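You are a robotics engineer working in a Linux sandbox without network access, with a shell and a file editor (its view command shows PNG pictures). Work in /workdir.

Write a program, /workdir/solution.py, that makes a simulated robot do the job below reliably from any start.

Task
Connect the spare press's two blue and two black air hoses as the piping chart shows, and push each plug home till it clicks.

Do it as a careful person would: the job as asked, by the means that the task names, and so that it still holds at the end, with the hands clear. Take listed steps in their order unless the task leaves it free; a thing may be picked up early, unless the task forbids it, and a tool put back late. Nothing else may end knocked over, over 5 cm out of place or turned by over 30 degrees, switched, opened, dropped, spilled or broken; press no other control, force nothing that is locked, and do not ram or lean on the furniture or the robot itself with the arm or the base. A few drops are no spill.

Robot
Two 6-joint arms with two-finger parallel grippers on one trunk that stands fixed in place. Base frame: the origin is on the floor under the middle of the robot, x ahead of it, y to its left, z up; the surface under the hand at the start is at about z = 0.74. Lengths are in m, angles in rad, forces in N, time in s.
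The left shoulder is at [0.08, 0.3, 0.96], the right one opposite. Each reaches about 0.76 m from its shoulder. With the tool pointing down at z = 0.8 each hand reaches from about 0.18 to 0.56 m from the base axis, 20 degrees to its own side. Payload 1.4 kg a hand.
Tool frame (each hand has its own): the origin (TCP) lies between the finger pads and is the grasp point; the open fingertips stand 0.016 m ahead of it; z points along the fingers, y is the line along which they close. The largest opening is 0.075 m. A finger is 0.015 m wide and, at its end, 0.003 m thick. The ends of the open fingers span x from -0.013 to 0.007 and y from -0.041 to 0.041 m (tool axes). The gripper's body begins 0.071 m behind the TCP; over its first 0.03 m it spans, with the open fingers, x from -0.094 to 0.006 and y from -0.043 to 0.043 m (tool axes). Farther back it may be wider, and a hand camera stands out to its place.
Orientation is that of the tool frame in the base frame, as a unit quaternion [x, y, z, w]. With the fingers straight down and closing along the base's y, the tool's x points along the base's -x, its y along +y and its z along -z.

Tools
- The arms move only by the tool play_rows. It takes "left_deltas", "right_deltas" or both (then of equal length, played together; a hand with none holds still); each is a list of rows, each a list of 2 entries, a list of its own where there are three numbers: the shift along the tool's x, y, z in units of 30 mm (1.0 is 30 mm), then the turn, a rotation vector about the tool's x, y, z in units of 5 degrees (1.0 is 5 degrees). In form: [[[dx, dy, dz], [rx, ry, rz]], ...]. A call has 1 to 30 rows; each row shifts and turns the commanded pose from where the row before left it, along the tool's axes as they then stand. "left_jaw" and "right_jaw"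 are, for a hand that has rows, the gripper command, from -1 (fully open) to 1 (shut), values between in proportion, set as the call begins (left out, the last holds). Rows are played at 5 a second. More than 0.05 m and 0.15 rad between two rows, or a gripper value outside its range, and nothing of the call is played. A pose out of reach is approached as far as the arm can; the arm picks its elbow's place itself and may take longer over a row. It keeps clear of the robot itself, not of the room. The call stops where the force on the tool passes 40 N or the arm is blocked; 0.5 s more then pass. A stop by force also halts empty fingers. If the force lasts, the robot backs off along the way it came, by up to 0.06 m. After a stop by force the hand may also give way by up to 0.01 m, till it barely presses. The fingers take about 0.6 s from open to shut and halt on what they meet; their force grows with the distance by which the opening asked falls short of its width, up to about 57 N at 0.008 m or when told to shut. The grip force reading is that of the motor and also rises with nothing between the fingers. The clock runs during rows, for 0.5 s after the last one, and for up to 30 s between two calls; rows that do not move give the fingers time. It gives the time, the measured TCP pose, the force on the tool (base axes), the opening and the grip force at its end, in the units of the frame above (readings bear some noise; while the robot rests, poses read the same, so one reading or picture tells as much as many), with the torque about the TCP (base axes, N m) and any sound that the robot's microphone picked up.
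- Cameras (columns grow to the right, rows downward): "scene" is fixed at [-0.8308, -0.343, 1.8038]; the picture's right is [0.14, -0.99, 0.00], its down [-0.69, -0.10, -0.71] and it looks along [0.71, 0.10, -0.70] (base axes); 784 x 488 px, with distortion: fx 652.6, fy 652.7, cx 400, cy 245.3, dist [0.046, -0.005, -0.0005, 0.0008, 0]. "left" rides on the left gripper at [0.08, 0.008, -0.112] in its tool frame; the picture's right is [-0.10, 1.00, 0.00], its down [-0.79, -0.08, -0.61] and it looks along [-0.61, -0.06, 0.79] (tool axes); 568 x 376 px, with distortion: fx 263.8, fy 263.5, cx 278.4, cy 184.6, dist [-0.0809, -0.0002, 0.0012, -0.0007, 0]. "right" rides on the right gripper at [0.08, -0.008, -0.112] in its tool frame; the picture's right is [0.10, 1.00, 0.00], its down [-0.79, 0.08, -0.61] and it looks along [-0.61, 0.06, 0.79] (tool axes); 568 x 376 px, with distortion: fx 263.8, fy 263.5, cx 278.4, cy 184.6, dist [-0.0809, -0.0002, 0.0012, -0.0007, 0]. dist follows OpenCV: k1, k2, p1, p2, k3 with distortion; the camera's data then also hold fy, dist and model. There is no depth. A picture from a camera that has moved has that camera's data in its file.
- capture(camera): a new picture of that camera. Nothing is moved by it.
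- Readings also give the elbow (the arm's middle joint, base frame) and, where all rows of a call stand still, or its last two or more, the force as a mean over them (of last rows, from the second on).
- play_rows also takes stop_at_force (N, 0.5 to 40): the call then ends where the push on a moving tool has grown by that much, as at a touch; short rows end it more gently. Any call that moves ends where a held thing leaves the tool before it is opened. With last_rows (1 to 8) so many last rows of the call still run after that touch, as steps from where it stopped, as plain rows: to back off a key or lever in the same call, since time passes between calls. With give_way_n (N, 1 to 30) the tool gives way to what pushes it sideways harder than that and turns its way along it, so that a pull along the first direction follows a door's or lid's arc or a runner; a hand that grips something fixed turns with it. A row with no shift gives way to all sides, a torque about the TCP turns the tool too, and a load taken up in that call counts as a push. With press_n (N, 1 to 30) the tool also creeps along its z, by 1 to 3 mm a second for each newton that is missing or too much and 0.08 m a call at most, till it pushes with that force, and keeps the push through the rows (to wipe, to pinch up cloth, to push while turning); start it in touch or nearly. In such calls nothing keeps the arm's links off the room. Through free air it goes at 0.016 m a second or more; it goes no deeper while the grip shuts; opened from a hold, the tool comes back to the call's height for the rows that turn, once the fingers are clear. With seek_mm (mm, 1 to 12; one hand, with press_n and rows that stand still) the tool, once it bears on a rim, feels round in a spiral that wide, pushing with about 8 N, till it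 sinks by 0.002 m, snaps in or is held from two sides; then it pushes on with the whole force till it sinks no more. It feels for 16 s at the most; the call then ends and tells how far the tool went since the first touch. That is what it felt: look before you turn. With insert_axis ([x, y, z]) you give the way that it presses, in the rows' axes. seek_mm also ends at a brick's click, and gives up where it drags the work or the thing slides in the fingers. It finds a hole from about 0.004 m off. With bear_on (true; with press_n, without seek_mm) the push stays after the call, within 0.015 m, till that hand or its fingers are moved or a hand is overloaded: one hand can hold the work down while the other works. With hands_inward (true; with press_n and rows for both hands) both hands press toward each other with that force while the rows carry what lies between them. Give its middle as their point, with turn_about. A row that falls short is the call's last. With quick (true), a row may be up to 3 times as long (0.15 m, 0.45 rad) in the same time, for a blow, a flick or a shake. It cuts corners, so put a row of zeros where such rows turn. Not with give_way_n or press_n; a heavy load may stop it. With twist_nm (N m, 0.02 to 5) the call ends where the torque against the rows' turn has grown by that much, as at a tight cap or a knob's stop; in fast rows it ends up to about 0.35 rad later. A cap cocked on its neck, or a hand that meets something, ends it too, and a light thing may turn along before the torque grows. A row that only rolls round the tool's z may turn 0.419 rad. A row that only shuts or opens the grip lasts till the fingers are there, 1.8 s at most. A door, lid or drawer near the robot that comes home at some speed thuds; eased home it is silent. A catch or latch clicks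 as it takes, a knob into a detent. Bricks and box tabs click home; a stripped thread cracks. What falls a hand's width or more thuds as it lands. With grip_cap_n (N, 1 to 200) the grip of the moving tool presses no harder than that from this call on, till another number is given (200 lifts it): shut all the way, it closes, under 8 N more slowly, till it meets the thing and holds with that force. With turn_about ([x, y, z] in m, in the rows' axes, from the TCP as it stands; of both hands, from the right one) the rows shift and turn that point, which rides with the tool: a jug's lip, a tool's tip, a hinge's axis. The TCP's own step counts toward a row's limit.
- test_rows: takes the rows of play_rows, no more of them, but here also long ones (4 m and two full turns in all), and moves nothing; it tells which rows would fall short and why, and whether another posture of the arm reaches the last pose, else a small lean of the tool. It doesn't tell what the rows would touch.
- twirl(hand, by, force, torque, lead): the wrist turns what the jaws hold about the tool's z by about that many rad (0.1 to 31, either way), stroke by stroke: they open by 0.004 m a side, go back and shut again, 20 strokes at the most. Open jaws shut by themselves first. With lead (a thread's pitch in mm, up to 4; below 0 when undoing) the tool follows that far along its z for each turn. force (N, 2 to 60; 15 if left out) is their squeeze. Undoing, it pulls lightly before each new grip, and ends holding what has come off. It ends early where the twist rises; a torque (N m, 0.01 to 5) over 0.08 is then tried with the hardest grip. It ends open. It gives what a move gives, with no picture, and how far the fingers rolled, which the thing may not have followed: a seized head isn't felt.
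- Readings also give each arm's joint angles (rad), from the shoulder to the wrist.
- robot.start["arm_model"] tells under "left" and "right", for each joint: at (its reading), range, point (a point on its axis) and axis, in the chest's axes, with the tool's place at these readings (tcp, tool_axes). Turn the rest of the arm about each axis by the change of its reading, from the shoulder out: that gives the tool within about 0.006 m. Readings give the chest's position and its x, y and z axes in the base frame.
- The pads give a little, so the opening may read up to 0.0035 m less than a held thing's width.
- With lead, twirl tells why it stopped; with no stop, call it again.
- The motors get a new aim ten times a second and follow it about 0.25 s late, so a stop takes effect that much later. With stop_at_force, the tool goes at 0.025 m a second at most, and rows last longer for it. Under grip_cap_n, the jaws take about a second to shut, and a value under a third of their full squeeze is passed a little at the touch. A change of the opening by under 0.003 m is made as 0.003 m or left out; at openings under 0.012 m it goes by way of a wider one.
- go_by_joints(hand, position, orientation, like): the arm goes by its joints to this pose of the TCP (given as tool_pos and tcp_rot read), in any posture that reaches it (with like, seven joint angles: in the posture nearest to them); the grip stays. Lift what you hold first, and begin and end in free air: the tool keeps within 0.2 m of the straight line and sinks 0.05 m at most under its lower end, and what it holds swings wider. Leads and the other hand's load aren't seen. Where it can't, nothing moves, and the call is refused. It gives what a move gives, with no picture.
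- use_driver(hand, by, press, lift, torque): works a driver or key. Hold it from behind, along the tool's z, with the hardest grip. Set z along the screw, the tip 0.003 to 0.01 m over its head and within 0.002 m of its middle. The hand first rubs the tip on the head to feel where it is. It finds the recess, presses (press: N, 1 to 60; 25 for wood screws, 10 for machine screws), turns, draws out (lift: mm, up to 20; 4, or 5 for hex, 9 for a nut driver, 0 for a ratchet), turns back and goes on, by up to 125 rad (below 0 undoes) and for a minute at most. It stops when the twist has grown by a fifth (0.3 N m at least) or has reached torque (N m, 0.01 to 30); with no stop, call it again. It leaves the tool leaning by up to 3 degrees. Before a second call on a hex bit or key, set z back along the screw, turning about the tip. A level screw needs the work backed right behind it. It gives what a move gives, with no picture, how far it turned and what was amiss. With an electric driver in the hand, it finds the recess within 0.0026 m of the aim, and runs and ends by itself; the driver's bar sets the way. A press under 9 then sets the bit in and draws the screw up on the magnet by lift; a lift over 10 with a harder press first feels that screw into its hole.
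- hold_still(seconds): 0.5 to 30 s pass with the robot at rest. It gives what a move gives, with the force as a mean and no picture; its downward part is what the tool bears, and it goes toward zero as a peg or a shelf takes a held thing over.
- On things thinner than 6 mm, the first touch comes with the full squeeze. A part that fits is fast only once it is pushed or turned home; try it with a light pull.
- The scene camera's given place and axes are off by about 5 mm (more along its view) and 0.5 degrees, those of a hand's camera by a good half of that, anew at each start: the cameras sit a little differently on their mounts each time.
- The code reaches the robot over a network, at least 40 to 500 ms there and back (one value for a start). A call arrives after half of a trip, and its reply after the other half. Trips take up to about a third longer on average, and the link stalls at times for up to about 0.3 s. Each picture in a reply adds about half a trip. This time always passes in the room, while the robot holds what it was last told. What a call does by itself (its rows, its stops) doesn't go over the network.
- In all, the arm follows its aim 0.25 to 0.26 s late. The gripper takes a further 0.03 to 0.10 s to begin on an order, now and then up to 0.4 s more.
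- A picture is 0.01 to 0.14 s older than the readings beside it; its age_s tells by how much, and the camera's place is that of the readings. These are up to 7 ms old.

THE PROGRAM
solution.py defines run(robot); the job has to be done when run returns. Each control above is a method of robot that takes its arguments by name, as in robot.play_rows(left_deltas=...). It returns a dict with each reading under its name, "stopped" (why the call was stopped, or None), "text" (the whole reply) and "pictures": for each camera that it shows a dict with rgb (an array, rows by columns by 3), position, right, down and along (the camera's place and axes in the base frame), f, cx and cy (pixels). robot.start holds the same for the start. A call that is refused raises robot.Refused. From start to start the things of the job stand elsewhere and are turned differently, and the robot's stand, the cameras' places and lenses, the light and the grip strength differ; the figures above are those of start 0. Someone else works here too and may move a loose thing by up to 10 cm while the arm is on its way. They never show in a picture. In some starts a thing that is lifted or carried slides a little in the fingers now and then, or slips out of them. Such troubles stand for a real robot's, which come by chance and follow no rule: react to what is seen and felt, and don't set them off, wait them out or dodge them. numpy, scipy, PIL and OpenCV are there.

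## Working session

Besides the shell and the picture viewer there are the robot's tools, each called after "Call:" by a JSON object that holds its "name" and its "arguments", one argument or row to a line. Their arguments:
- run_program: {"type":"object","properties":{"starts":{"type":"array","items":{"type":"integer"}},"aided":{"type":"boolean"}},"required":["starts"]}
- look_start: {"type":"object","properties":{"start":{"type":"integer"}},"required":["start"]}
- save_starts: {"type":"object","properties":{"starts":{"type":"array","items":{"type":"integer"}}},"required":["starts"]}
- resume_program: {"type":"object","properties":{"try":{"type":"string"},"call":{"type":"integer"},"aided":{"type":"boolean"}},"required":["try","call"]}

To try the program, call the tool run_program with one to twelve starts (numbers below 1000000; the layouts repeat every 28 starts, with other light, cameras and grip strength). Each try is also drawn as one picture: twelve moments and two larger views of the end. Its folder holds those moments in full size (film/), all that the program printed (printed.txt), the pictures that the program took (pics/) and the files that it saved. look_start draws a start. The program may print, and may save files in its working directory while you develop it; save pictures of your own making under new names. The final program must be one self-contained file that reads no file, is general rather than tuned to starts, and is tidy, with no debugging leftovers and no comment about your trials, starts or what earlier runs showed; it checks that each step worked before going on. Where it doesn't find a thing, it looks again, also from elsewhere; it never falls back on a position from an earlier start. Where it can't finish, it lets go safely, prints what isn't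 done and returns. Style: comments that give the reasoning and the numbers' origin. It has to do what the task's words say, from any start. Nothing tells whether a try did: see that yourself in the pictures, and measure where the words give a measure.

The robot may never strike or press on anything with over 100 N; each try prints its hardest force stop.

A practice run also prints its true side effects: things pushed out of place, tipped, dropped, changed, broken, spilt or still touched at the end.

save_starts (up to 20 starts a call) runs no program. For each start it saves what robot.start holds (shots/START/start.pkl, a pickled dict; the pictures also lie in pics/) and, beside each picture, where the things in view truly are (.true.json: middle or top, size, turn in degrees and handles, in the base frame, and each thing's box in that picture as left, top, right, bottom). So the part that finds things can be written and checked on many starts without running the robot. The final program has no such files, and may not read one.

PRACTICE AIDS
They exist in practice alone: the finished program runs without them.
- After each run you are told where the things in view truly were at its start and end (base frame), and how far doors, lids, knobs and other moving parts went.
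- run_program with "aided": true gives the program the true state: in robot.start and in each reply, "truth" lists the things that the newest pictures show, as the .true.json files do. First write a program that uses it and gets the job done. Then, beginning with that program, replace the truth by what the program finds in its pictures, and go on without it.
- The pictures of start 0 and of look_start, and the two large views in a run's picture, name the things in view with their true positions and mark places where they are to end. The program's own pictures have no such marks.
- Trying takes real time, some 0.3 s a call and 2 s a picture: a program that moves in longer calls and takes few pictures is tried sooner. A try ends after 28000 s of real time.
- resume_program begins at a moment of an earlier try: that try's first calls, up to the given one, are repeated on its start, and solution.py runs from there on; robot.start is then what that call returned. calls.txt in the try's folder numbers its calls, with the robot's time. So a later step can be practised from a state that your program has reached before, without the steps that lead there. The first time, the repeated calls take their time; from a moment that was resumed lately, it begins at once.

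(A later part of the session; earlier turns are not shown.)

Call:
{"name": "run_program", "arguments": {
  "starts": [32,39,46,55],
  "aided": true
}}

```text
start 32: the program ran to its end; ended at 75 s after 39 calls; force stops 0; side effects: none; picture: runs/019_start32/film.png
truly, at the start (base frame, m): blue air hose middle [0.313, -0.256, 0.746]; blue hose plug middle [0.205, -0.295, 0.747], turned -73.0 degrees; blue hose plug middle [0.2, -0.256, 0.747], turned -66.0 degrees; blue air hose middle [0.518, -0.182, 0.749]; blue hose plug middle [0.589, -0.102, 0.747], turned -35.0 degrees; blue hose plug middle [0.613, -0.13, 0.748], turned -53.0 degrees; black air hose middle [0.388, 0.409, 0.744]; black hose plug middle [0.5, 0.43, 0.747], turned 87.0 degrees; black hose plug middle [0.5, 0.388, 0.747], turned 79.0 degrees; black air hose middle [0.368, 0.28, 0.744]; black hose plug middle [0.466, 0.337, 0.747], turned 107.0 degrees; black hose plug middle [0.479, 0.298, 0.747], turned 99.0 degrees; spare press middle [0.506, 0.043, 0.787], turned -98.0 degrees; piping chart middle [0.734, 0.06, 0.873], turned -91.0 degrees
truly, at the end (base frame, m): blue air hose middle [0.313, -0.256, 0.746]; blue hose plug middle [0.205, -0.295, 0.747], turned -73.0 degrees; blue hose plug middle [0.2, -0.256, 0.747], turned -66.0 degrees; blue air hose middle [0.518, -0.182, 0.749]; blue hose plug middle [0.613, -0.13, 0.748], turned -53.0 degrees; black air hose middle [0.388, 0.409, 0.744]; black hose plug middle [0.5, 0.43, 0.747], turned 87.0 degrees; black hose plug middle [0.5, 0.388, 0.747], turned 79.0 degrees; black air hose middle [0.368, 0.28, 0.744]; black hose plug middle [0.466, 0.337, 0.747], turned 107.0 degrees; black hose plug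 middle [0.479, 0.298, 0.747], turned 99.0 degrees; spare press middle [0.506, 0.043, 0.787], turned -98.0 degrees; piping chart middle [0.734, 0.06, 0.873], turned -91.0 degrees
left mount 0.8888888888888888
right mount 0.9555555555555556
found [ 0.5058  0.0398 -1.701 ] 3
cal [0.5039 0.0395] -97.92759971873853 [array([-0. , -1.3, -0.3,  1.4,  2.5, -0.6, -0. , -0. , -0.1]), array([-0., -0., -0., -0., -0., -0., -0., -0., -0.])]
sur [0.5065 0.0408] -97.35292768498103 [array([ 0.1, -1.9,  0.1,  2.1,  2.3, -0. ,  0.9, -0.4, -1. ]), array([ 0.1, -1.3, -0.4, -1.9,  2.3,  1.6, -0.9,  0.3,  0.9])]

start 39: the program ran to its end; ended at 105 s after 51 calls; force stops 0; side effects: none; picture: runs/019_start39/film.png
truly, at the start (base frame, m): blue air hose middle [0.36, 0.161, 0.744]; blue hose plug middle [0.293, 0.07, 0.747], turned -50.0 degrees; blue hose plug middle [0.264, 0.101, 0.747], turned -58.0 degrees; blue air hose middle [0.501, 0.175, 0.745]; blue hose plug middle [0.412, 0.107, 0.747], turned -66.0 degrees; blue hose plug middle [0.395, 0.139, 0.747], turned -69.0 degrees; black air hose middle [-0.058, 0.516, 0.744]; black hose plug middle [-0.004, 0.616, 0.747], turned 137.0 degrees; black hose plug middle [0.03, 0.589, 0.747], turned 129.0 degrees; black air hose middle [-0.025, 0.577, 0.748]; black hose plug middle [0.028, 0.676, 0.747], turned 138.0 degrees; black hose plug middle [0.061, 0.652, 0.747], turned 132.0 degrees; spare press middle [0.245, 0.467, 0.787], turned -54.0 degrees; piping chart middle [0.455, 0.575, 0.873], turned -42.0 degrees
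truly, at the end (base frame, m): blue air hose middle [0.36, 0.161, 0.744]; blue air hose middle [0.501, 0.175, 0.745]; blue hose plug middle [0.412, 0.107, 0.747], turned -66.0 degrees; blue hose plug middle [0.395, 0.139, 0.747], turned -69.0 degrees; black air hose middle [-0.058, 0.516, 0.744]; black hose plug middle [-0.004, 0.616, 0.747], turned 137.0 degrees; black hose plug middle [0.03, 0.589, 0.747], turned 129.0 degrees; black air hose middle [-0.025, 0.577, 0.748]; black hose plug middle [0.028, 0.676, 0.747], turned 138.0 degrees; black hose plug middle [0.061, 0.652, 0.747], turned 132.0 degrees; spare press middle [0.245, 0.467, 0.787], turned -54.0 degrees; piping chart middle [0.455, 0.575, 0.873], turned -42.0 degrees
left mount 0.9888888888888889
right mount 1.0
found [ 0.2429  0.4716 -0.9524] 3
cal [0.241  0.4705] -55.047139829335485 [array([-0. , -0.8, -0.2,  0.9, -0.6, -0.5, -0. ,  0. , -3.6]), array([-0., -0., -0., -0., -0., -0., -0., -0., -0.])]
sur [0.2414 0.4706] -54.54785441380369 [array([-0. , -0.5, -0.2,  1.2, -0.5, -0.1, -0. ,  0. , -4.6]), array([-0., -0., -0., -0., -0., -0., -0., -0., -0.])]

start 46: the program ran to its end; ended at 68 s after 44 calls; force stops 0; side effects: none; picture: runs/019_start46/film.png
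truly, at the start (base frame, m): blue air hose middle [-0.04, -0.552, 0.747]; blue hose plug middle [-0.152, -0.525, 0.747], turned -118.0 degrees; blue hose plug middle [-0.132, -0.489, 0.747], turned -126.0 degrees; blue air hose middle [0.116, -0.523, 0.744]; blue hose plug middle [0.001, -0.525, 0.747], turned -86.0 degrees; blue hose plug middle [0.008, -0.486, 0.747], turned -89.0 degrees; black air hose middle [0.493, -0.056, 0.746]; black hose plug middle [0.588, -0.12, 0.747], turned 43.0 degrees; black hose plug middle [0.559, -0.148, 0.747], turned 35.0 degrees; black air hose middle [0.418, -0.065, 0.744]; black hose plug middle [0.495, -0.149, 0.747], turned 28.0 degrees; black hose plug middle [0.46, -0.17, 0.747], turned 22.0 degrees; spare press middle [0.279, -0.438, 0.789], turned -137.0 degrees; piping chart middle [0.486, -0.559, 0.873], turned -130.0 degrees
truly, at the end (base frame, m): blue air hose middle [-0.04, -0.552, 0.747]; blue hose plug middle [-0.152, -0.525, 0.747], turned -118.0 degrees; blue hose plug middle [-0.132, -0.489, 0.747], turned -126.0 degrees; blue air hose middle [0.116, -0.523, 0.744]; blue hose plug middle [0.001, -0.525, 0.747], turned -86.0 degrees; blue hose plug middle [0.008, -0.486, 0.747], turned -89.0 degrees; black air hose middle [0.493, -0.056, 0.746]; black hose plug middle [0.588, -0.12, 0.747], turned 43.0 degrees; black hose plug middle [0.559, -0.148, 0.747], turned 35.0 degrees; black air hose middle [0.418, -0.065, 0.744]; black hose plug middle [0.495, -0.149, 0.747], turned 28.0 degrees; black hose plug middle [0.46, -0.17, 0.747], turned 22.0 degrees; spare press middle [0.279, -0.438, 0.789], turned -137.0 degrees; piping chart middle [0.486, -0.559, 0.873], turned -130.0 degrees
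left mount 0.9888888888888889
right mount 0.9333333333333333
found [ 0.2678 -0.4218 -2.4429] 3
cal [ 0.2814 -0.4313] -137.4839655483459 [array([ 0.1, -0.5, -0.4, -5.6, -0.2,  2. , -1.8, -6.7,  1.8]), array([-0.4, -0.6, -0.1, -2.5,  1.5,  0.2,  1.7,  6.9, -3. ])]
sur [ 0.2809 -0.4307] -137.50361426985418 [array([ 0.1, -0.5, -0.4, -5.6, -0.2,  2. , -1.9, -6.2,  1.8]), array([-0.4, -0.7,  0.3, -2.4,  0.7,  0.2,  1.8,  6.4, -3.4])]

start 55: the program ran to its end; ended at 68 s after 47 calls; force stops 0; side effects: none; picture: runs/019_start55/film.png
truly, at the start (base frame, m): blue air hose middle [-0.035, -0.464, 0.745]; blue hose plug middle [-0.148, -0.476, 0.747], turned -96.0 degrees; blue hose plug middle [-0.145, -0.436, 0.747], turned -100.0 degrees; blue air hose middle [0.112, -0.566, 0.745]; blue hose plug middle [0.01, -0.516, 0.747], turned -132.0 degrees; blue hose plug middle [0.05, -0.467, 0.754], turned -154.0 degrees; black air hose middle [0.349, -0.021, 0.747]; black hose plug middle [0.462, -0.046, 0.748], turned 67.0 degrees; black hose plug middle [0.44, -0.084, 0.75], turned 57.0 degrees; black air hose middle [0.439, -0.089, 0.746]; black hose plug middle [0.505, -0.182, 0.747], turned 21.0 degrees; black hose plug middle [0.469, -0.199, 0.747], turned 24.0 degrees; spare press middle [0.32, -0.419, 0.787], turned -143.0 degrees; piping chart middle [0.457, -0.574, 0.873], turned -135.0 degrees
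truly, at the end (base frame, m): blue air hose middle [-0.035, -0.464, 0.745]; blue hose plug middle [-0.148, -0.476, 0.747], turned -96.0 degrees; blue hose plug middle [-0.145, -0.436, 0.747], turned -100.0 degrees; blue air hose middle [0.112, -0.566, 0.745]; blue hose plug middle [0.01, -0.516, 0.747], turned -132.0 degrees; blue hose plug middle [0.05, -0.467, 0.754], turned -154.0 degrees; black air hose middle [0.349, -0.021, 0.747]; black hose plug middle [0.462, -0.046, 0.748], turned 67.0 degrees; black hose plug middle [0.44, -0.084, 0.75], turned 57.0 degrees; black air hose middle [0.439, -0.089, 0.746]; black hose plug middle [0.505, -0.182, 0.747], turned 21.0 degrees; black hose plug middle [0.469, -0.199, 0.747], turned 24.0 degrees; spare press middle [0.32, -0.419, 0.787], turned -143.0 degrees; piping chart middle [0.457, -0.574, 0.873], turned -135.0 degrees
left mount 0.9444444444444444
right mount 0.9555555555555556
found [ 0.3192 -0.4203 -2.5054] 4
cal [ 0.3191 -0.4194] -142.61905539588147 [array([0., 0., 0., 0., 0., 0., 0., 0., 0.]), array([-0. , -1. , -0.1,  1.6, -0.4,  0.8,  0. ,  0. , -0.9])]
sur [ 0.3194 -0.4197] -142.86307209198375 [array([0., 0., 0., 0., 0., 0., 0., 0., 0.]), array([ 0. , -0.9, -0.2,  1.5, -0.8,  0.8,  0. ,  0. , -1. ])]
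```

```bash
cd /workdir; wc -l src/*.py dev/*.py; cat src/10_kin.py src/20_cam.py
```

```text
   161 src/10_kin.py
   167 src/20_cam.py
   134 src/30_press.py
   155 src/40_arm.py
   173 src/50_bench.py
    52 src/70_job.py
    21 dev/cam.py
    30 dev/e1.py
    35 dev/e10.py
    46 dev/e11.py
    43 dev/e12.py
    15 dev/e13.py
    22 dev/e2.py
    26 dev/e3.py
    21 dev/e4.py
    37 dev/e5.py
    44 dev/e6.py
    41 dev/e7.py
    17 dev/e8.py
    34 dev/e9.py
   100 dev/explib.py
    25 dev/hook.py
    15 dev/kin0.py
    24 dev/lay2.py
    30 dev/layouts.py
    28 dev/lib.py
    40 dev/lib2.py
    15 dev/montage.py
   127 dev/pm.py
    17 dev/t1.py
    20 dev/t10.py
    20 dev/t11.py
    15 dev/t12.py
     9 dev/t13.py
    29 dev/t2.py
    27 dev/t3.py
    40 dev/t4.py
     9 dev/t5.py
    13 dev/t6.py
    27 dev/t7.py
    38 dev/t8.py
    48 dev/t9.py
    15 dev/v1.py
    34 dev/v2.py
     5 dev/v3.py
    14 dev/v4.py
    42 dev/v5.py
    13 dev/v6.py
    24 dev/v7.py
    13 dev/v8.py
    19 dev/x1.py
  2169 total
import cv2
import numpy as np
from scipy import ndimage
from scipy.sparse import csr_matrix
from scipy.sparse.csgraph import dijkstra
from scipy.spatial.transform import Rotation

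DEG = np.pi / 180
MM = 1e-3
TABLE = 0.74
UP = np.array([0.0, 0.0, 1.0])


# ---------------------------------------------------------------- frames

def unit(v):
    v = np.asarray(v, float)
    return v / np.maximum(np.linalg.norm(v, axis=-1, keepdims=True), 1e-12)


def wrap(angle):
    return (angle + np.pi) % (2 * np.pi) - np.pi


def spin(axis, angle):
    """Rotation about x (0), y (1) or z (2); the angle may be an array."""
    c, s = np.cos(angle), np.sin(angle)
    i, j = (axis + 1) % 3, (axis + 2) % 3
    R = np.zeros(np.shape(angle) + (3, 3))
    R[..., axis, axis] = 1
    R[..., i, i], R[..., i, j], R[..., j, i], R[..., j, j] = c, -s, s, c
    return R


def frame(R, p):
    p = np.asarray(p, float)
    T = np.zeros(np.broadcast_shapes(np.shape(R)[:-2], p.shape[:-1]) + (4, 4))
    T[..., :3, :3], T[..., :3, 3], T[..., 3, 3] = R, p, 1
    return T


def inverse(T):
    return frame(T[:3, :3].T, -T[:3, :3].T @ T[:3, 3])


def apply(T, X):
    return np.asarray(X, float) @ T[:3, :3].T + T[:3, 3]


def twist(x):
    """The frame for six numbers: a rotation vector and a shift."""
    R = Rotation.from_rotvec(np.array(x[..., :3]).reshape(-1, 3)).as_matrix()
    return frame(R.reshape(x.shape[:-1] + (3, 3)), x[..., 3:])


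def untwist(T):
    return np.r_[Rotation.from_matrix(T[:3, :3]).as_rotvec(), T[:3, 3]]


def shifted(T, d):
    return frame(T[..., :3, :3], T[..., :3, 3] + d)


def between(A, B, share):
    return A @ twist(share * untwist(inverse(A) @ B))


def heading_of(v):
    return np.arctan2(v[..., 1], v[..., 0])


def level(heading):
    return np.stack([np.cos(heading), np.sin(heading), np.zeros_like(heading)], -1)


FINGERS_DOWN = np.diag([-1.0, 1.0, -1.0])


def attitude(heading, pitch, roll=0.0):
    """Tool axes: the camera looks along the heading, and pitch leans the fingertips that way."""
    return spin(2, heading) @ spin(0, roll) @ spin(1, -np.asarray(pitch)) @ FINGERS_DOWN


# ---------------------------------------------------------------- the arms' geometry
# Link lengths and joint ranges are those of robot.start["arm_model"]. Its third joint never
# moves, and the signs are changed so that both arms share one set of formulas.

SIDE = {'left': 1, 'right': -1}
SHOULDER, UPPER_ARM, FOREARM, WRIST_DROP = 0.02, 0.264, (0.245, 0.06), 0.074
WRIST_TO_TCP = np.array([0.044, 0.0, 0.1663])
JOINT_LOW = np.array([-2.58, -1.536, 0.55, -1.536, -1.536, -2.06])  # elbow: short of stretched
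JOINT_HIGH = np.array([2.58, 2.06, 3.054, 1.536, 1.536, 2.06])


def arm_base(hand):
    return np.array([0.06, 0.3 * SIDE[hand], 0.96])


def chain(hand, q):
    """The tool's frame, and each joint's axis and a point on it."""
    R, p = spin(2, q[0]), arm_base(hand)
    axes, points = [R[:, 2]], [p]
    for angle, link in ((q[1], (SHOULDER, 0, 0)), (q[2] - np.pi / 2, (0, 0, UPPER_ARM)),
                        (q[3] - np.pi / 2, (FOREARM[0], 0, FOREARM[1]))):
        p = p + R @ link
        R = R @ spin(1, angle)
        axes.append(R[:, 1])
        points.append(p)
    p = p - R[:, 2] * WRIST_DROP
    for axis, angle in ((0, q[4]), (2, q[5])):
        R = R @ spin(axis, angle)
        axes.append(R[:, axis])
        points.append(p)
    R = R @ FINGERS_DOWN
    return frame(R, p + R @ WRIST_TO_TCP), np.array(axes), np.array(points)


def tool_frame(hand, q):
    return chain(hand, q)[0]


def jacobian(hand, q, point=(0, 0, 0)):
    """How a point of the tool moves with each joint (3 x 6)."""
    T, axes, points = chain(hand, q)
    return np.cross(axes, apply(T, point) - points).T


def joints_for(hand, T):
    """Elbow-up joint angles for one tool frame or an array of them; NaN where out of reach."""
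    R = T[..., :3, :3]
    wrist = T[..., :3, 3] - R @ WRIST_TO_TCP - arm_base(hand)
    swing = heading_of(wrist)
    M = spin(2, -swing) @ R @ FINGERS_DOWN
    lean = np.arctan2(M[..., 0, 2], M[..., 2, 2])
    out = np.hypot(wrist[..., 0], wrist[..., 1]) - SHOULDER + WRIST_DROP * np.sin(lean)
    up = wrist[..., 2] + WRIST_DROP * np.cos(lean)
    fore = np.hypot(*FOREARM)
    cosine = (out ** 2 + up ** 2 - UPPER_ARM ** 2 - fore ** 2) / (2 * UPPER_ARM * fore)
    bend = np.arccos(np.where(np.abs(cosine) <= 1, cosine, np.nan))
    shoulder = np.arctan2(out, up) - np.arctan2(fore * np.sin(bend), UPPER_ARM + fore * np.cos(bend))
    elbow = bend + np.arctan2(FOREARM[1], FOREARM[0])
    return np.stack([swing, shoulder, elbow, lean - shoulder - elbow + np.pi,
                     -np.arcsin(M[..., 1, 2].clip(-1, 1)), np.arctan2(M[..., 1, 0], M[..., 1, 1])], -1)


def joint_room(q):
    """How far the tightest joint is from its end; negative where out of reach."""
    return np.nan_to_num(np.minimum(q - JOINT_LOW, JOINT_HIGH - q), nan=-1.0).min(-1)


def polar(hand, T):
    """A tool frame as bearing and distance from the shoulder, height, heading less bearing, pitch and roll."""
    x, y, _ = T[:3, 3] - arm_base(hand)
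    heading, roll, lean = Rotation.from_matrix(T[:3, :3] @ FINGERS_DOWN).as_euler('ZXY')
    return np.array([np.arctan2(y, x), np.hypot(x, y), T[2, 3], wrap(heading - np.arctan2(y, x)), -lean, roll])


def from_polar(hand, x):
    bearing, distance, height, heading, pitch, roll = np.moveaxis(x, -1, 0)
    place = arm_base(hand) * [1, 1, 0] + distance[..., None] * level(bearing) + height[..., None] * UP
    return frame(attitude(bearing + heading, pitch, roll), place)


# ---------------------------------------------------------------- pictures

def rescale(a, low, high):
    return np.clip((a - low) / (high - low), 0, 1)


def blur(a, sigma):
    return cv2.GaussianBlur(a, (0, 0), sigma)


def sample(a, uv):
    """Values of a map at sub-pixel places."""
    return ndimage.map_coordinates(a, [uv[..., 1], uv[..., 0]], order=1, mode='nearest')


def camera_frame(picture):
    return frame(np.array([picture['right'], picture['down'], picture['along']]).T, picture['position'])


# A finger in tool axes (mm), measured in hand pictures: z, its thickness there, and the x of
# its slanting edge. The edge next to the camera is straight.
FINGER = np.array([[16, 2.5, -7], [14, 2.8, -10.7], [0, 5.1, -22.1], [-15, 8.2, -31.3], [-28, 13.9, -39.9],
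                   [-43, 20, -55], [-53, 25, -70], [-62, 27, -84]]) * MM
FINGER_BACK, FINGERTIP, FINGER_RIM = 6.5 * MM, 16 * MM, 0.9 * MM


class Shot:
    """A picture from a hand, with the best known frame of its camera."""

    def __init__(self, picture, pose, opening):
        self.rgb = picture['rgb'].astype(np.float32)
        self.size = np.array(self.rgb.shape[1::-1])
        self.focal = np.array([picture['f'], picture.get('fy', picture['f'])])
        self.centre = np.array([picture['cx'], picture['cy']])
        self.dist = np.array(picture.get('dist', np.zeros(5)), float)
        self.pose, self.opening = pose, opening
        self.view = None  # the camera's frame relative to the press, where the picture shows that
        self.free = np.ones(self.rgb.shape[:2], bool)

    def project(self, X, pose=None):
        """Pixels of the points X (..., n, 3); those behind the camera land far outside."""
        pose = self.pose if pose is None else pose
        c = (X - pose[..., None, :3, 3]) @ pose[..., :3, :3]
        depth = np.maximum(c[..., 2], 1e-3)
        x, y = c[..., 0] / depth, c[..., 1] / depth
        k1, k2, p1, p2, k3 = self.dist
        r2 = np.minimum(x * x + y * y, 3.0)  # the lens model folds over beyond this
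        radial = 1 + r2 * (k1 + r2 * (k2 + r2 * k3))
        xy = np.stack([x * radial + 2 * p1 * x * y + p2 * (r2 + 2 * x * x),
                       y * radial + 2 * p2 * x * y + p1 * (r2 + 2 * y * y)], -1)
        return np.where(x[..., None] ** 2 + y[..., None] ** 2 < 9, xy * self.focal + self.centre, -1e3)

    def shows(self, uv):
        """Whether pixels lie inside the picture and clear of the hand itself."""
        i = np.rint(uv).astype(int)
        inside = ((i >= 2) & (i < self.size - 2)).all(-1)
        i = np.clip(i, 0, self.size - 1)
        return inside & self.free[i[..., 1], i[..., 0]]

    def mask_hand(self, mount):
        """Marks the pixels that the fingers and the gripper's body cover."""
        half = self.opening / 2
        parts = [[(x, s * (half + t) * k + s * half * (1 - k), z) for z, t, far in FINGER[i:i + 2]
                  for x, k in ((FINGER_BACK, 0), (FINGER_BACK, 1), (far, 0))]
                 for s in (-1, 1) for i in range(len(FINGER) - 1)]
        wide = half + 29 * MM
        parts.append([(x, s * y, z) for s in (-1, 1) for x, y, z in
                      ((FINGER_BACK, wide, -0.06), (-0.05, wide, -0.07), (-0.012, 0.056, -0.074),
                       (-0.02, 0.058, -0.1), (-0.03, 0.04, -0.135))])
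        covered = np.zeros(self.free.shape, np.uint8)
        for part in parts:
            hull = cv2.convexHull(np.rint(self.project(np.array(part), mount)).astype(np.int32))
            cv2.fillConvexPoly(covered, hull, 1)
        self.free = cv2.dilate(covered, cv2.getStructuringElement(cv2.MORPH_ELLIPSE, (7, 7))) == 0


class Edges:
    """Points on a thing's edges, each with the edge's direction, its outer side and its kind."""

    def __init__(self):
        self.rows, self.kinds = [], []

    def line(self, a, b, outward, kind, count):
        a, b = np.array(a, float), np.array(b, float)
        for t in (np.arange(count) + 1) / (count + 1):
            self.rows.append([a + (b - a) * t, unit(b - a), outward])
            self.kinds.append(kind)

    def done(self):
        self.point, self.along, self.outward = np.array(self.rows, float).transpose(1, 0, 2)
        self.kind = np.array(self.kinds)
        return self


def find_edges(shot, pose, edges, use, maps, reach):
    """Looks across each edge, up to reach pixels, for the steepest fall of its kind's map."""
    X = edges.point[use]
    uv = shot.project(X, pose)
    normal = unit(shot.project(X + edges.along[use] * 1e-4, pose) - uv)[:, ::-1] * [1, -1]
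    normal *= np.sign(((shot.project(X + edges.outward[use] * 1e-4, pose) - uv) * normal).sum(1))[:, None]
    steps = np.arange(-reach - 1, reach + 1.01, 0.5)
    profile = np.zeros((len(X), len(steps)))
    for kind in set(edges.kind[use]):
        rows = edges.kind[use] == kind
        profile[rows] = sample(maps[kind], uv[rows, None] + normal[rows, None] * steps[:, None])
    fall, steps = profile[:, :-2] - profile[:, 2:], steps[1:-1]
    i, j = np.arange(len(X)), (fall * np.exp(-0.5 * (steps / reach) ** 2))[:, 1:-1].argmax(1) + 1
    before, peak, after = fall[i, j - 1], fall[i, j], fall[i, j + 1]
    offset = steps[j] + np.clip(0.25 * (before - after) / np.minimum(before + after - 2 * peak, -1e-6), -0.5, 0.5)
    return uv + normal * offset[:, None], normal, peak


def fit_edges(shot, pose, edges, usable, maps, reaches, expected, spread):
    """Moves the camera's frame till the edges lie on the picture's.

    expected and spread (6 x 6 covariance) are what is known beforehand. Returns the frame, what the
    edges alone tell of it (inverse covariance), and which edges were looked for and were found.
    """
    nudges = twist(np.vstack([np.zeros(6), 1e-5 * np.eye(6)]))
    prior = np.linalg.inv(spread)
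    for reach in reaches:
        use = usable(pose)
        found, normal, strength = find_edges(shot, pose, edges, use, maps, reach)
        for _ in range(3):
            miss = ((shot.project(edges.point[use], pose @ nudges) - found) * normal).sum(-1)
            J, miss = (miss[1:] - miss[0]).T / 1e-5, miss[0]
            # Neighbouring points err together, so each counts as good to 0.7 pixels only.
            weight = rescale(strength, 0.02, 0.06) / (1 + (3 * miss / reach) ** 2) / 0.7 ** 2
            info = J.T @ (J * weight[:, None])
            pull = J.T @ (weight * miss) + prior @ untwist(inverse(expected) @ pose)
            pose = pose @ twist(-np.linalg.solve(info + prior, pull))
    hit = use.copy()
    hit[use] = (np.abs(miss) < 0.8) & (strength > 0.03)
    return pose, info, use, hit


def spread_of(angle, length):
    return np.diag(np.repeat([angle, length], 3) ** 2)


def finger_edges(opening):
    edges = Edges()
    for s in (-1, 1):
        inner = s * opening / 2
        for (z0, t0, far0), (z1, t1, far1) in zip(FINGER[1:5], FINGER[2:6]):
            edges.line((FINGER_BACK, inner + s * t0, z0), (FINGER_BACK, inner + s * t1, z1), (0, s, 0), 'hand', 6)
            if z1 > -0.03:
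                edges.line((far0, inner + s * FINGER_RIM, z0), (far1, inner + s * FINGER_RIM, z1), (0, -s, 0), 'hand', 6)
        edges.line((5.4 * MM, inner, FINGERTIP), (5.4 * MM, inner + s * FINGER[0, 1], FINGERTIP), (0, 0, 1), 'hand', 3)
    return edges.done()


def fit_mount(shot, given):
    """Where the camera truly sits on the hand, from the outline of the open fingers.

    Returns that frame and the share of the outline that was found.
    """
    bright = blur(shot.rgb[..., 1], 0.7)
    maps = {'hand': -bright / np.percentile(bright, 75)}
    edges = finger_edges(shot.opening)
    everything = np.ones(len(edges.point), bool)
    fits = [fit_edges(shot, shifted(given, d), edges, lambda pose: everything, maps, (10, 7, 4, 2, 1.5), given,
                      spread_of(0.3 * DEG, 3 * MM)) for d in np.vstack([np.zeros(3), 4 * MM * np.eye(3), -4 * MM * np.eye(3)])]
    mount, _, _, hit = max(fits, key=lambda fit: fit[3].sum())
    return mount, hit.mean()
```

```bash
cd /workdir; cat src/30_press.py src/40_arm.py
```

```text
# ---------------------------------------------------------------- the press
# Its frame: u runs from LEFT to RIGHT, v backwards, z up from the table. The sizes were measured
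# in hand pictures, with the plate's 0.42 m as the scale.

PORT_U = {'LEFT A': -0.18, 'LEFT B': -0.14, '1': -0.051, '2': -0.017, '3': 0.017, '4': 0.051,
          'RIGHT B': 0.14, 'RIGHT A': 0.18}
MOUTH_V, PORT_Z, BORE, RING = -0.0597, 0.0451, 2.26 * MM, 6.95 * MM
PLATE_U, PLATE_V, PLATE_TOP, BLOCK_TOP, BEVEL = 0.2108, 0.0653, 0.01, 0.0653, (-0.0467, 0.063)
PORT_LABEL, NAME_LABEL = (0.0113, -0.043, -0.023), (0.1273, 0.1925, 0.0002, 0.0208)
PRESS_BOXES = np.array([[(-PLATE_U, -PLATE_V, 0), (PLATE_U, PLATE_V, PLATE_TOP)],
                        [(-0.0705, -0.047, 0), (0.0705, -0.007, BLOCK_TOP)],  # valve
                        [(-0.022, -0.022, 0), (0.022, -0.009, 0.094)],  # its knob
                        [(-0.104, 0.005, 0), (0.104, 0.05, 0.06)],  # rams and work
                        [(-0.195, -0.047, 0), (-0.123, 0.048, BLOCK_TOP)],  # cylinders
                        [(0.123, -0.047, 0), (0.195, 0.048, BLOCK_TOP)],
                        [(-0.125, -0.008, 0), (-0.104, 0.05, 0.086)],  # uprights
                        [(0.104, -0.008, 0), (0.125, 0.05, 0.086)]])


def mouth(port):
    return np.array([PORT_U[port], MOUTH_V, PORT_Z])


def press_edges():
    edges = Edges()

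    def label(u0, u1, v0, v1, kind, count, front):
        edges.line((u0, *front), (u1, *front), (0, -1, 0), kind, count)
        edges.line((u0, v1, BLOCK_TOP), (u1, v1, BLOCK_TOP), (0, 1, 0), kind, count)
        for u, out in ((u0, -1), (u1, 1)):
            edges.line((u, v0, BLOCK_TOP), (u, v1, BLOCK_TOP), (out, 0, 0), kind, 3)

    for port, u in PORT_U.items():
        # The block's bright bevel outshines the label's front edge right behind it.
        label(u - PORT_LABEL[0], u + PORT_LABEL[0], *PORT_LABEL[1:], 'white', 3, BEVEL)
        for kind, radius, angles in (('bore', BORE, range(0, 360, 45)), ('brass', RING, range(180, 361, 36))):
            for angle in angles:
                out = spin(1, -angle * DEG)[:, 0]
                point, along = mouth(port) + radius * out, np.cross(out, (0, 1, 0)) * MM
                edges.line(point - along, point + along, out, kind, 1)
    for s in (-1, 1):
        label(*sorted((s * NAME_LABEL[0], s * NAME_LABEL[1])), *NAME_LABEL[2:], 'blue', 7, (NAME_LABEL[2], BLOCK_TOP))
        edges.line((s * PLATE_U, -PLATE_V, PLATE_TOP), (s * PLATE_U, PLATE_V, PLATE_TOP), (s, 0, 0), 'plate', 12)
    edges.line((-PLATE_U, -PLATE_V, PLATE_TOP), (PLATE_U, -PLATE_V, PLATE_TOP), (0, -1, 0), 'plate', 48)
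    return edges.done()


PRESS_EDGES = press_edges()


def press_maps(shot, sigma):
    """For each kind of edge a map that is higher on its inner side, whatever the exposure."""
    r, g, b = np.log(blur(shot.rgb, sigma) + 12).transpose(2, 0, 1)
    light = (r + g + b) / 3
    return {'white': light, 'bore': -0.7 * light, 'blue': 0.6 * (b - r), 'brass': r - b,
            'plate': r - g + 0.3 * light}


def hidden_by_press(X, eye):
    way = eye - X + 1e-9
    ends = (PRESS_BOXES[:, :, None] + np.array([1, -1])[:, None, None] * MM - X) / way
    enter, leave = ends.min(1).max(-1), ends.max(1).min(-1)
    return ((leave > np.maximum(enter, 0)) & (enter < 1)).any(0)


def press_score(shot, maps, poses, across):
    """For each camera frame, how well the press's parts stand out from what lies beside them."""
    pick = np.flatnonzero(PRESS_EDGES.kind != 'bore')[::2]
    point, out = PRESS_EDGES.point[pick], PRESS_EDGES.outward[pick] * across
    kinds = list(maps)
    layer = np.tile([kinds.index(kind) for kind in PRESS_EDGES.kind[pick]], 2)
    stack = np.pad(np.where(shot.free, np.array(list(maps.values())), np.nan), ((0, 0), (1, 1), (1, 1)),
                   constant_values=np.nan)
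    X, scores = np.vstack([point - out, point + out]).astype(np.float32), []
    for part in np.array_split(poses.astype(np.float32), len(poses) // 500 + 1):
        i = np.clip(shot.project(X, part) + 1.5, 0, shot.size + 1).astype(int)
        inner, outer = np.split(stack[layer, i[..., 1], i[..., 0]], 2, axis=1)
        scores.append(np.nansum(np.clip((inner - outer) / 0.2, -1, 1) - 0.25, axis=1))
    return np.concatenate(scores)


def climb(shot, poses, keep):
    """Lets the best camera frames wander uphill side by side, and drops the poorer as they go."""
    rng = np.random.default_rng(0)
    for sigma, across, step, rounds in ((2.0, 6 * MM, 1.0, 5), (1.4, 4 * MM, 0.6, 5), (1.0, 2.5 * MM, 0.3, 5)):
        maps = press_maps(shot, sigma)
        poses = poses[np.argsort(-press_score(shot, maps, poses, across))[:keep]]
        for _ in range(rounds):
            # Turning about the press's part nearest the camera leaves the picture about in place.
            pivot = frame(np.eye(3), np.c_[poses[:, 0, 3].clip(-0.15, 0.15), np.tile((-0.04, 0.05), (len(poses), 1))])
            nudge = rng.normal(size=(16, len(poses), 6)) * np.repeat([1.5 * DEG, 3.5 * MM], 3) * step
            nudge[0] = 0
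            tried = pivot @ twist(nudge) @ np.linalg.inv(pivot) @ poses
            scores = press_score(shot, maps, tried.reshape(-1, 4, 4), across).reshape(16, -1)
            poses = tried[scores.argmax(0), np.arange(len(poses))]
        keep = max(keep // 3, 3)
    return poses[np.argsort(-scores.max(0))[:3]]


def fit_press(shot, starts, expected, spread, plugged=(), least=20):
    """The camera's frame relative to the press and what the picture tells of it, or None."""
    edges, maps = PRESS_EDGES, press_maps(shot, 0.7)
    on_port = np.isin(edges.kind, ('bore', 'brass'))
    covered = np.zeros(len(on_port), bool)
    for port in plugged:
        covered |= on_port & (np.abs(edges.point[:, 0] - PORT_U[port]) < 0.012)

    def usable(pose):
        to_eye = pose[:3, 3] - edges.point
        slant, far = unit(to_eye), np.linalg.norm(to_eye, axis=1) > 0.3
        return (shot.shows(shot.project(edges.point, pose)) & ~hidden_by_press(edges.point, pose[:3, 3]) & ~covered
                & np.where(on_port, -slant[:, 1] > 0.4, slant[:, 2] > 0.25) & ~(far & (edges.kind == 'bore')))

    fits = [fit_edges(shot, pose, edges, usable, maps, (4, 3, 2, 1.5), expected, spread) for pose in starts]
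    pose, info, use, hit = max(fits, key=lambda fit: fit[3].sum() - 0.4 * fit[2].sum())
    marks = edges.kind != 'plate'
    if (hit & marks).sum() < least or (hit & marks).sum() < 0.55 * (use & marks).sum() or hit.sum() < 0.6 * use.sum():
        return None
    return pose, info


def search_press(shot):
    """Camera frames, relative to the press, to begin a fit from when it may stand anywhere in view."""
    x, y = np.meshgrid(np.arange(-0.1, 0.8, 0.012), np.arange(-0.8, 0.8, 0.012))
    places = np.c_[x.ravel(), y.ravel(), np.full(x.size, TABLE)]
    uv = shot.project(places)
    near = np.linalg.norm(places - shot.pose[:3, 3], axis=1) < 0.62
    places = places[near & ((uv > -40) & (uv < shot.size + 40)).all(1)]
    # Its ports face the robot, give or take 40 degrees.
    yaws = heading_of(places) - np.pi / 2 + np.arange(-40, 41, 5)[:, None] * DEG
    poses = np.linalg.inv(frame(spin(2, yaws), places).reshape(-1, 4, 4)) @ shot.pose
    return climb(shot, poses, 120) if len(poses) else []


# ---------------------------------------------------------------- moving an arm
# Measured by pushing: each joint is a spring between its aim and its angle (N m / rad), and
# friction leaves it short of the aim by about DEAD_BAND (rad).

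STIFFNESS = np.array([80, 80, 80, 10, 10, 10.0])
DEAD_BAND = np.array([5, 14, 12, 12, 12, 12]) * 1e-3
WIDEST, SHUT = 0.075, 0.0
STILL = [[0.0, 0.0, 0.0], [0.0, 0.0, 0.0]]


def droop(q):
    """What shoulder and elbow bend, unread, under the hand: 0.05 rad per metre of lever, fitted to pictures."""
    fore = np.hypot(*FOREARM) * np.sin(q[..., 1] + q[..., 2] - np.arctan2(FOREARM[1], FOREARM[0]))
    return 0.05 * (fore[..., None] * [0, 1, 1, 0, 0, 0] + UPPER_ARM * np.sin(q[..., 1:2]) * [0, 1, 0, 0, 0, 0])


class Setback(Exception):
    """A step did not work out; the job goes on from a fresh look."""


class Arm:
    """One arm. Frames given to it are true ones: it allows for what its joint readings are off by."""

    def __init__(self, robot, hand):
        self.robot, self.hand = robot, hand
        self.error = np.zeros(9)  # what each joint is off by, and the tool's place in the first posture
        self.lag = np.array([-DEAD_BAND, DEAD_BAND])  # aim less angle, after turning either way
        self.aim = None  # the commanded frame, while it is known
        self.snaps = 0
        self.read(robot.start)
        self.first = self.q
        self.given_mount = inverse(tool_frame(hand, self.q)) @ camera_frame(robot.start['pictures'][hand])
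        self.mount = self.given_mount

    def read(self, reply):
        q, s = reply[f'{self.hand}_joint angles'], SIDE[self.hand]
        q = np.array([-s * q[0], q[1], q[3], q[4], s * (q[5] - np.pi / 2), s * q[6]])
        # The tool's place is given more finely than the angles.
        rest = reply[f'{self.hand}_tool_pos'] - tool_frame(self.hand, q)[:3, 3]
        self.q = q + np.linalg.pinv(jacobian(self.hand, q), rcond=0.05) @ rest
        self.opening = reply[f'{self.hand}_width']
        self.force = np.array(reply[f'{self.hand}_force'])
        self.snaps += sum(word in line for line in reply['text'].split('\n') if line.startswith('heard')
                          for word in ('snap', 'click'))

    def shift(self, error):
        """However the joints are off, the readings are true to millimetres where the hand starts."""
        bent = self.first + droop(self.first) + error[:6]
        return (tool_frame(self.hand, self.first) - tool_frame(self.hand, bent))[:3, 3] + error[6:]

    def pose_with(self, error):
        return shifted(tool_frame(self.hand, self.q + droop(self.q) + error[:6]), self.shift(error))

    @property
    def pose(self):
        return self.pose_with(self.error)

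    def angles(self, poses):
        """What the joints read at these true frames; NaN where out of reach."""
        q = joints_for(self.hand, shifted(np.asarray(poses), -self.shift(self.error)))
        return q - droop(q) - self.error[:6]

    def look(self):
        picture = self.robot.capture(camera=self.hand)['pictures'][self.hand]
        shot = Shot(picture, self.pose @ self.mount, self.opening)
        shot.mask_hand(self.mount)
        return shot

    def take_hold(self):
        """Makes the commanded frame known again, by commanding the present one."""
        self.aim = tool_frame(self.hand, self.q)
        try:
            self.read(self.robot.go_by_joints(hand=self.hand, position=self.aim[:3, 3].tolist(),
                                              orientation=Rotation.from_matrix(self.aim[:3, :3]).as_quat().tolist()))
        except self.robot.Refused:
            pass  # it is then off by the joints' lag, which settle() takes up

    def play(self, aims, step, opening=None, pause=0):
        """Commands the joint angles in turn, step metres a row. Returns why it was stopped, or None."""
        if self.aim is None:
            self.take_hold()
        rows, frames = [], [self.aim]
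        for goal in (tool_frame(self.hand, q) for q in aims):
            whole = untwist(inverse(frames[-1]) @ goal)
            count = int(max(np.linalg.norm(whole[3:]) / step, np.linalg.norm(whole[:3]) / min(5 * step, 0.14))) + 1
            frames += list(frames[-1] @ twist(whole * np.arange(1, count + 1)[:, None] / count))
        for before, after in zip(frames, frames[1:]):
            row = untwist(inverse(before) @ after)
            rows.append([(row[3:] / 0.03).tolist(), (row[:3] / (5 * DEG)).tolist()])
        rows += [STILL] * pause
        jaw = {} if opening is None else {f'{self.hand}_jaw': float(1 - 2 * opening / WIDEST)}
        self.aim = frames[-1]
        for i in range(0, len(rows), 30):
            reply = self.robot.play_rows(**{f'{self.hand}_deltas': rows[i:i + 30]}, **jaw)
            self.read(reply)
            if reply['stopped']:
                self.aim = tool_frame(self.hand, self.q)
                return reply['stopped']
            if 'short by' in reply['text']:
                self.aim = None
                return 'the arm fell short'
        return None

    def grip(self, opening):
        self.play([], 0, opening, pause=5)

    def joints(self, poses):
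        q = self.angles(poses)
        if np.isnan(q).any():
            raise Setback('a pose is out of reach')
        return np.clip(q, JOINT_LOW - [0, 0, 0.1, 0, 0, 0] + 0.035, JOINT_HIGH - 0.035)

    def lead(self, turn):
        """What to add to the aims, so that joints turning so get there. Idle ones are held mid-band."""
        return self.lag.mean(0) + np.clip(turn / 0.0015, -1, 1) * (self.lag[1] - self.lag[0]) / 2

    def follow(self, poses, step=0.02, opening=None, free=True):
        """Moves through the frames. With free, nothing is touched, and the lag is learnt from the result."""
        goals = self.joints(poses)
        turns = np.diff(np.vstack([self.q, goals]), axis=0)
        aims = goals + self.lead(turns)
        stopped = self.play(aims, step, opening)
        if stopped:
            raise Setback(stopped)
        for j in np.flatnonzero((np.abs(turns[-1]) > 0.0015) & free):
            way = int(turns[-1, j] > 0)
            seen = np.clip(aims[-1, j] - self.q[j], -3 * DEAD_BAND[j], 3 * DEAD_BAND[j])
            self.lag[way, j] += 0.7 * (seen - self.lag[way, j])
            band = np.clip(self.lag[1, j] - self.lag[0, j], DEAD_BAND[j], 3 * DEAD_BAND[j])
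            self.lag[1 - way, j] = self.lag[way, j] + (-band if way else band)

    def settle(self, goal, within=MM, point=(0, 0, 0), tries=4):
        """Closes in on the frame till the given point of the tool is there."""
        for _ in range(tries):
            miss = untwist(inverse(self.pose) @ goal)[:3]
            if np.linalg.norm(apply(self.pose, point) - apply(goal, point)) < within and np.abs(miss).max() < 0.02:
                return
            self.follow([goal], 0.012)

    def push(self, line, point, force):
        """Pushes with that force (a vector, N) at a point of the tool, keeping the attitude of the frame line.

        The aim is the frame on the line that the tool has got to, plus what the springs give under
        the force. Pressing by the robot's own control would fold the soft wrist instead.
        """
        way = unit(force * [1, 1, 0])
        goal = shifted(line, way * (way @ (apply(self.pose, point) - apply(line, point)) + 2 * MM))
        twisting = jacobian(self.hand, self.q, point).T @ force
        return self.play([self.joints(goal) + twisting / STIFFNESS], 0.012)

    def relax(self):
        """Takes the push off, without moving."""
        self.play([self.q + self.lag.mean(0)], 0.025)
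```

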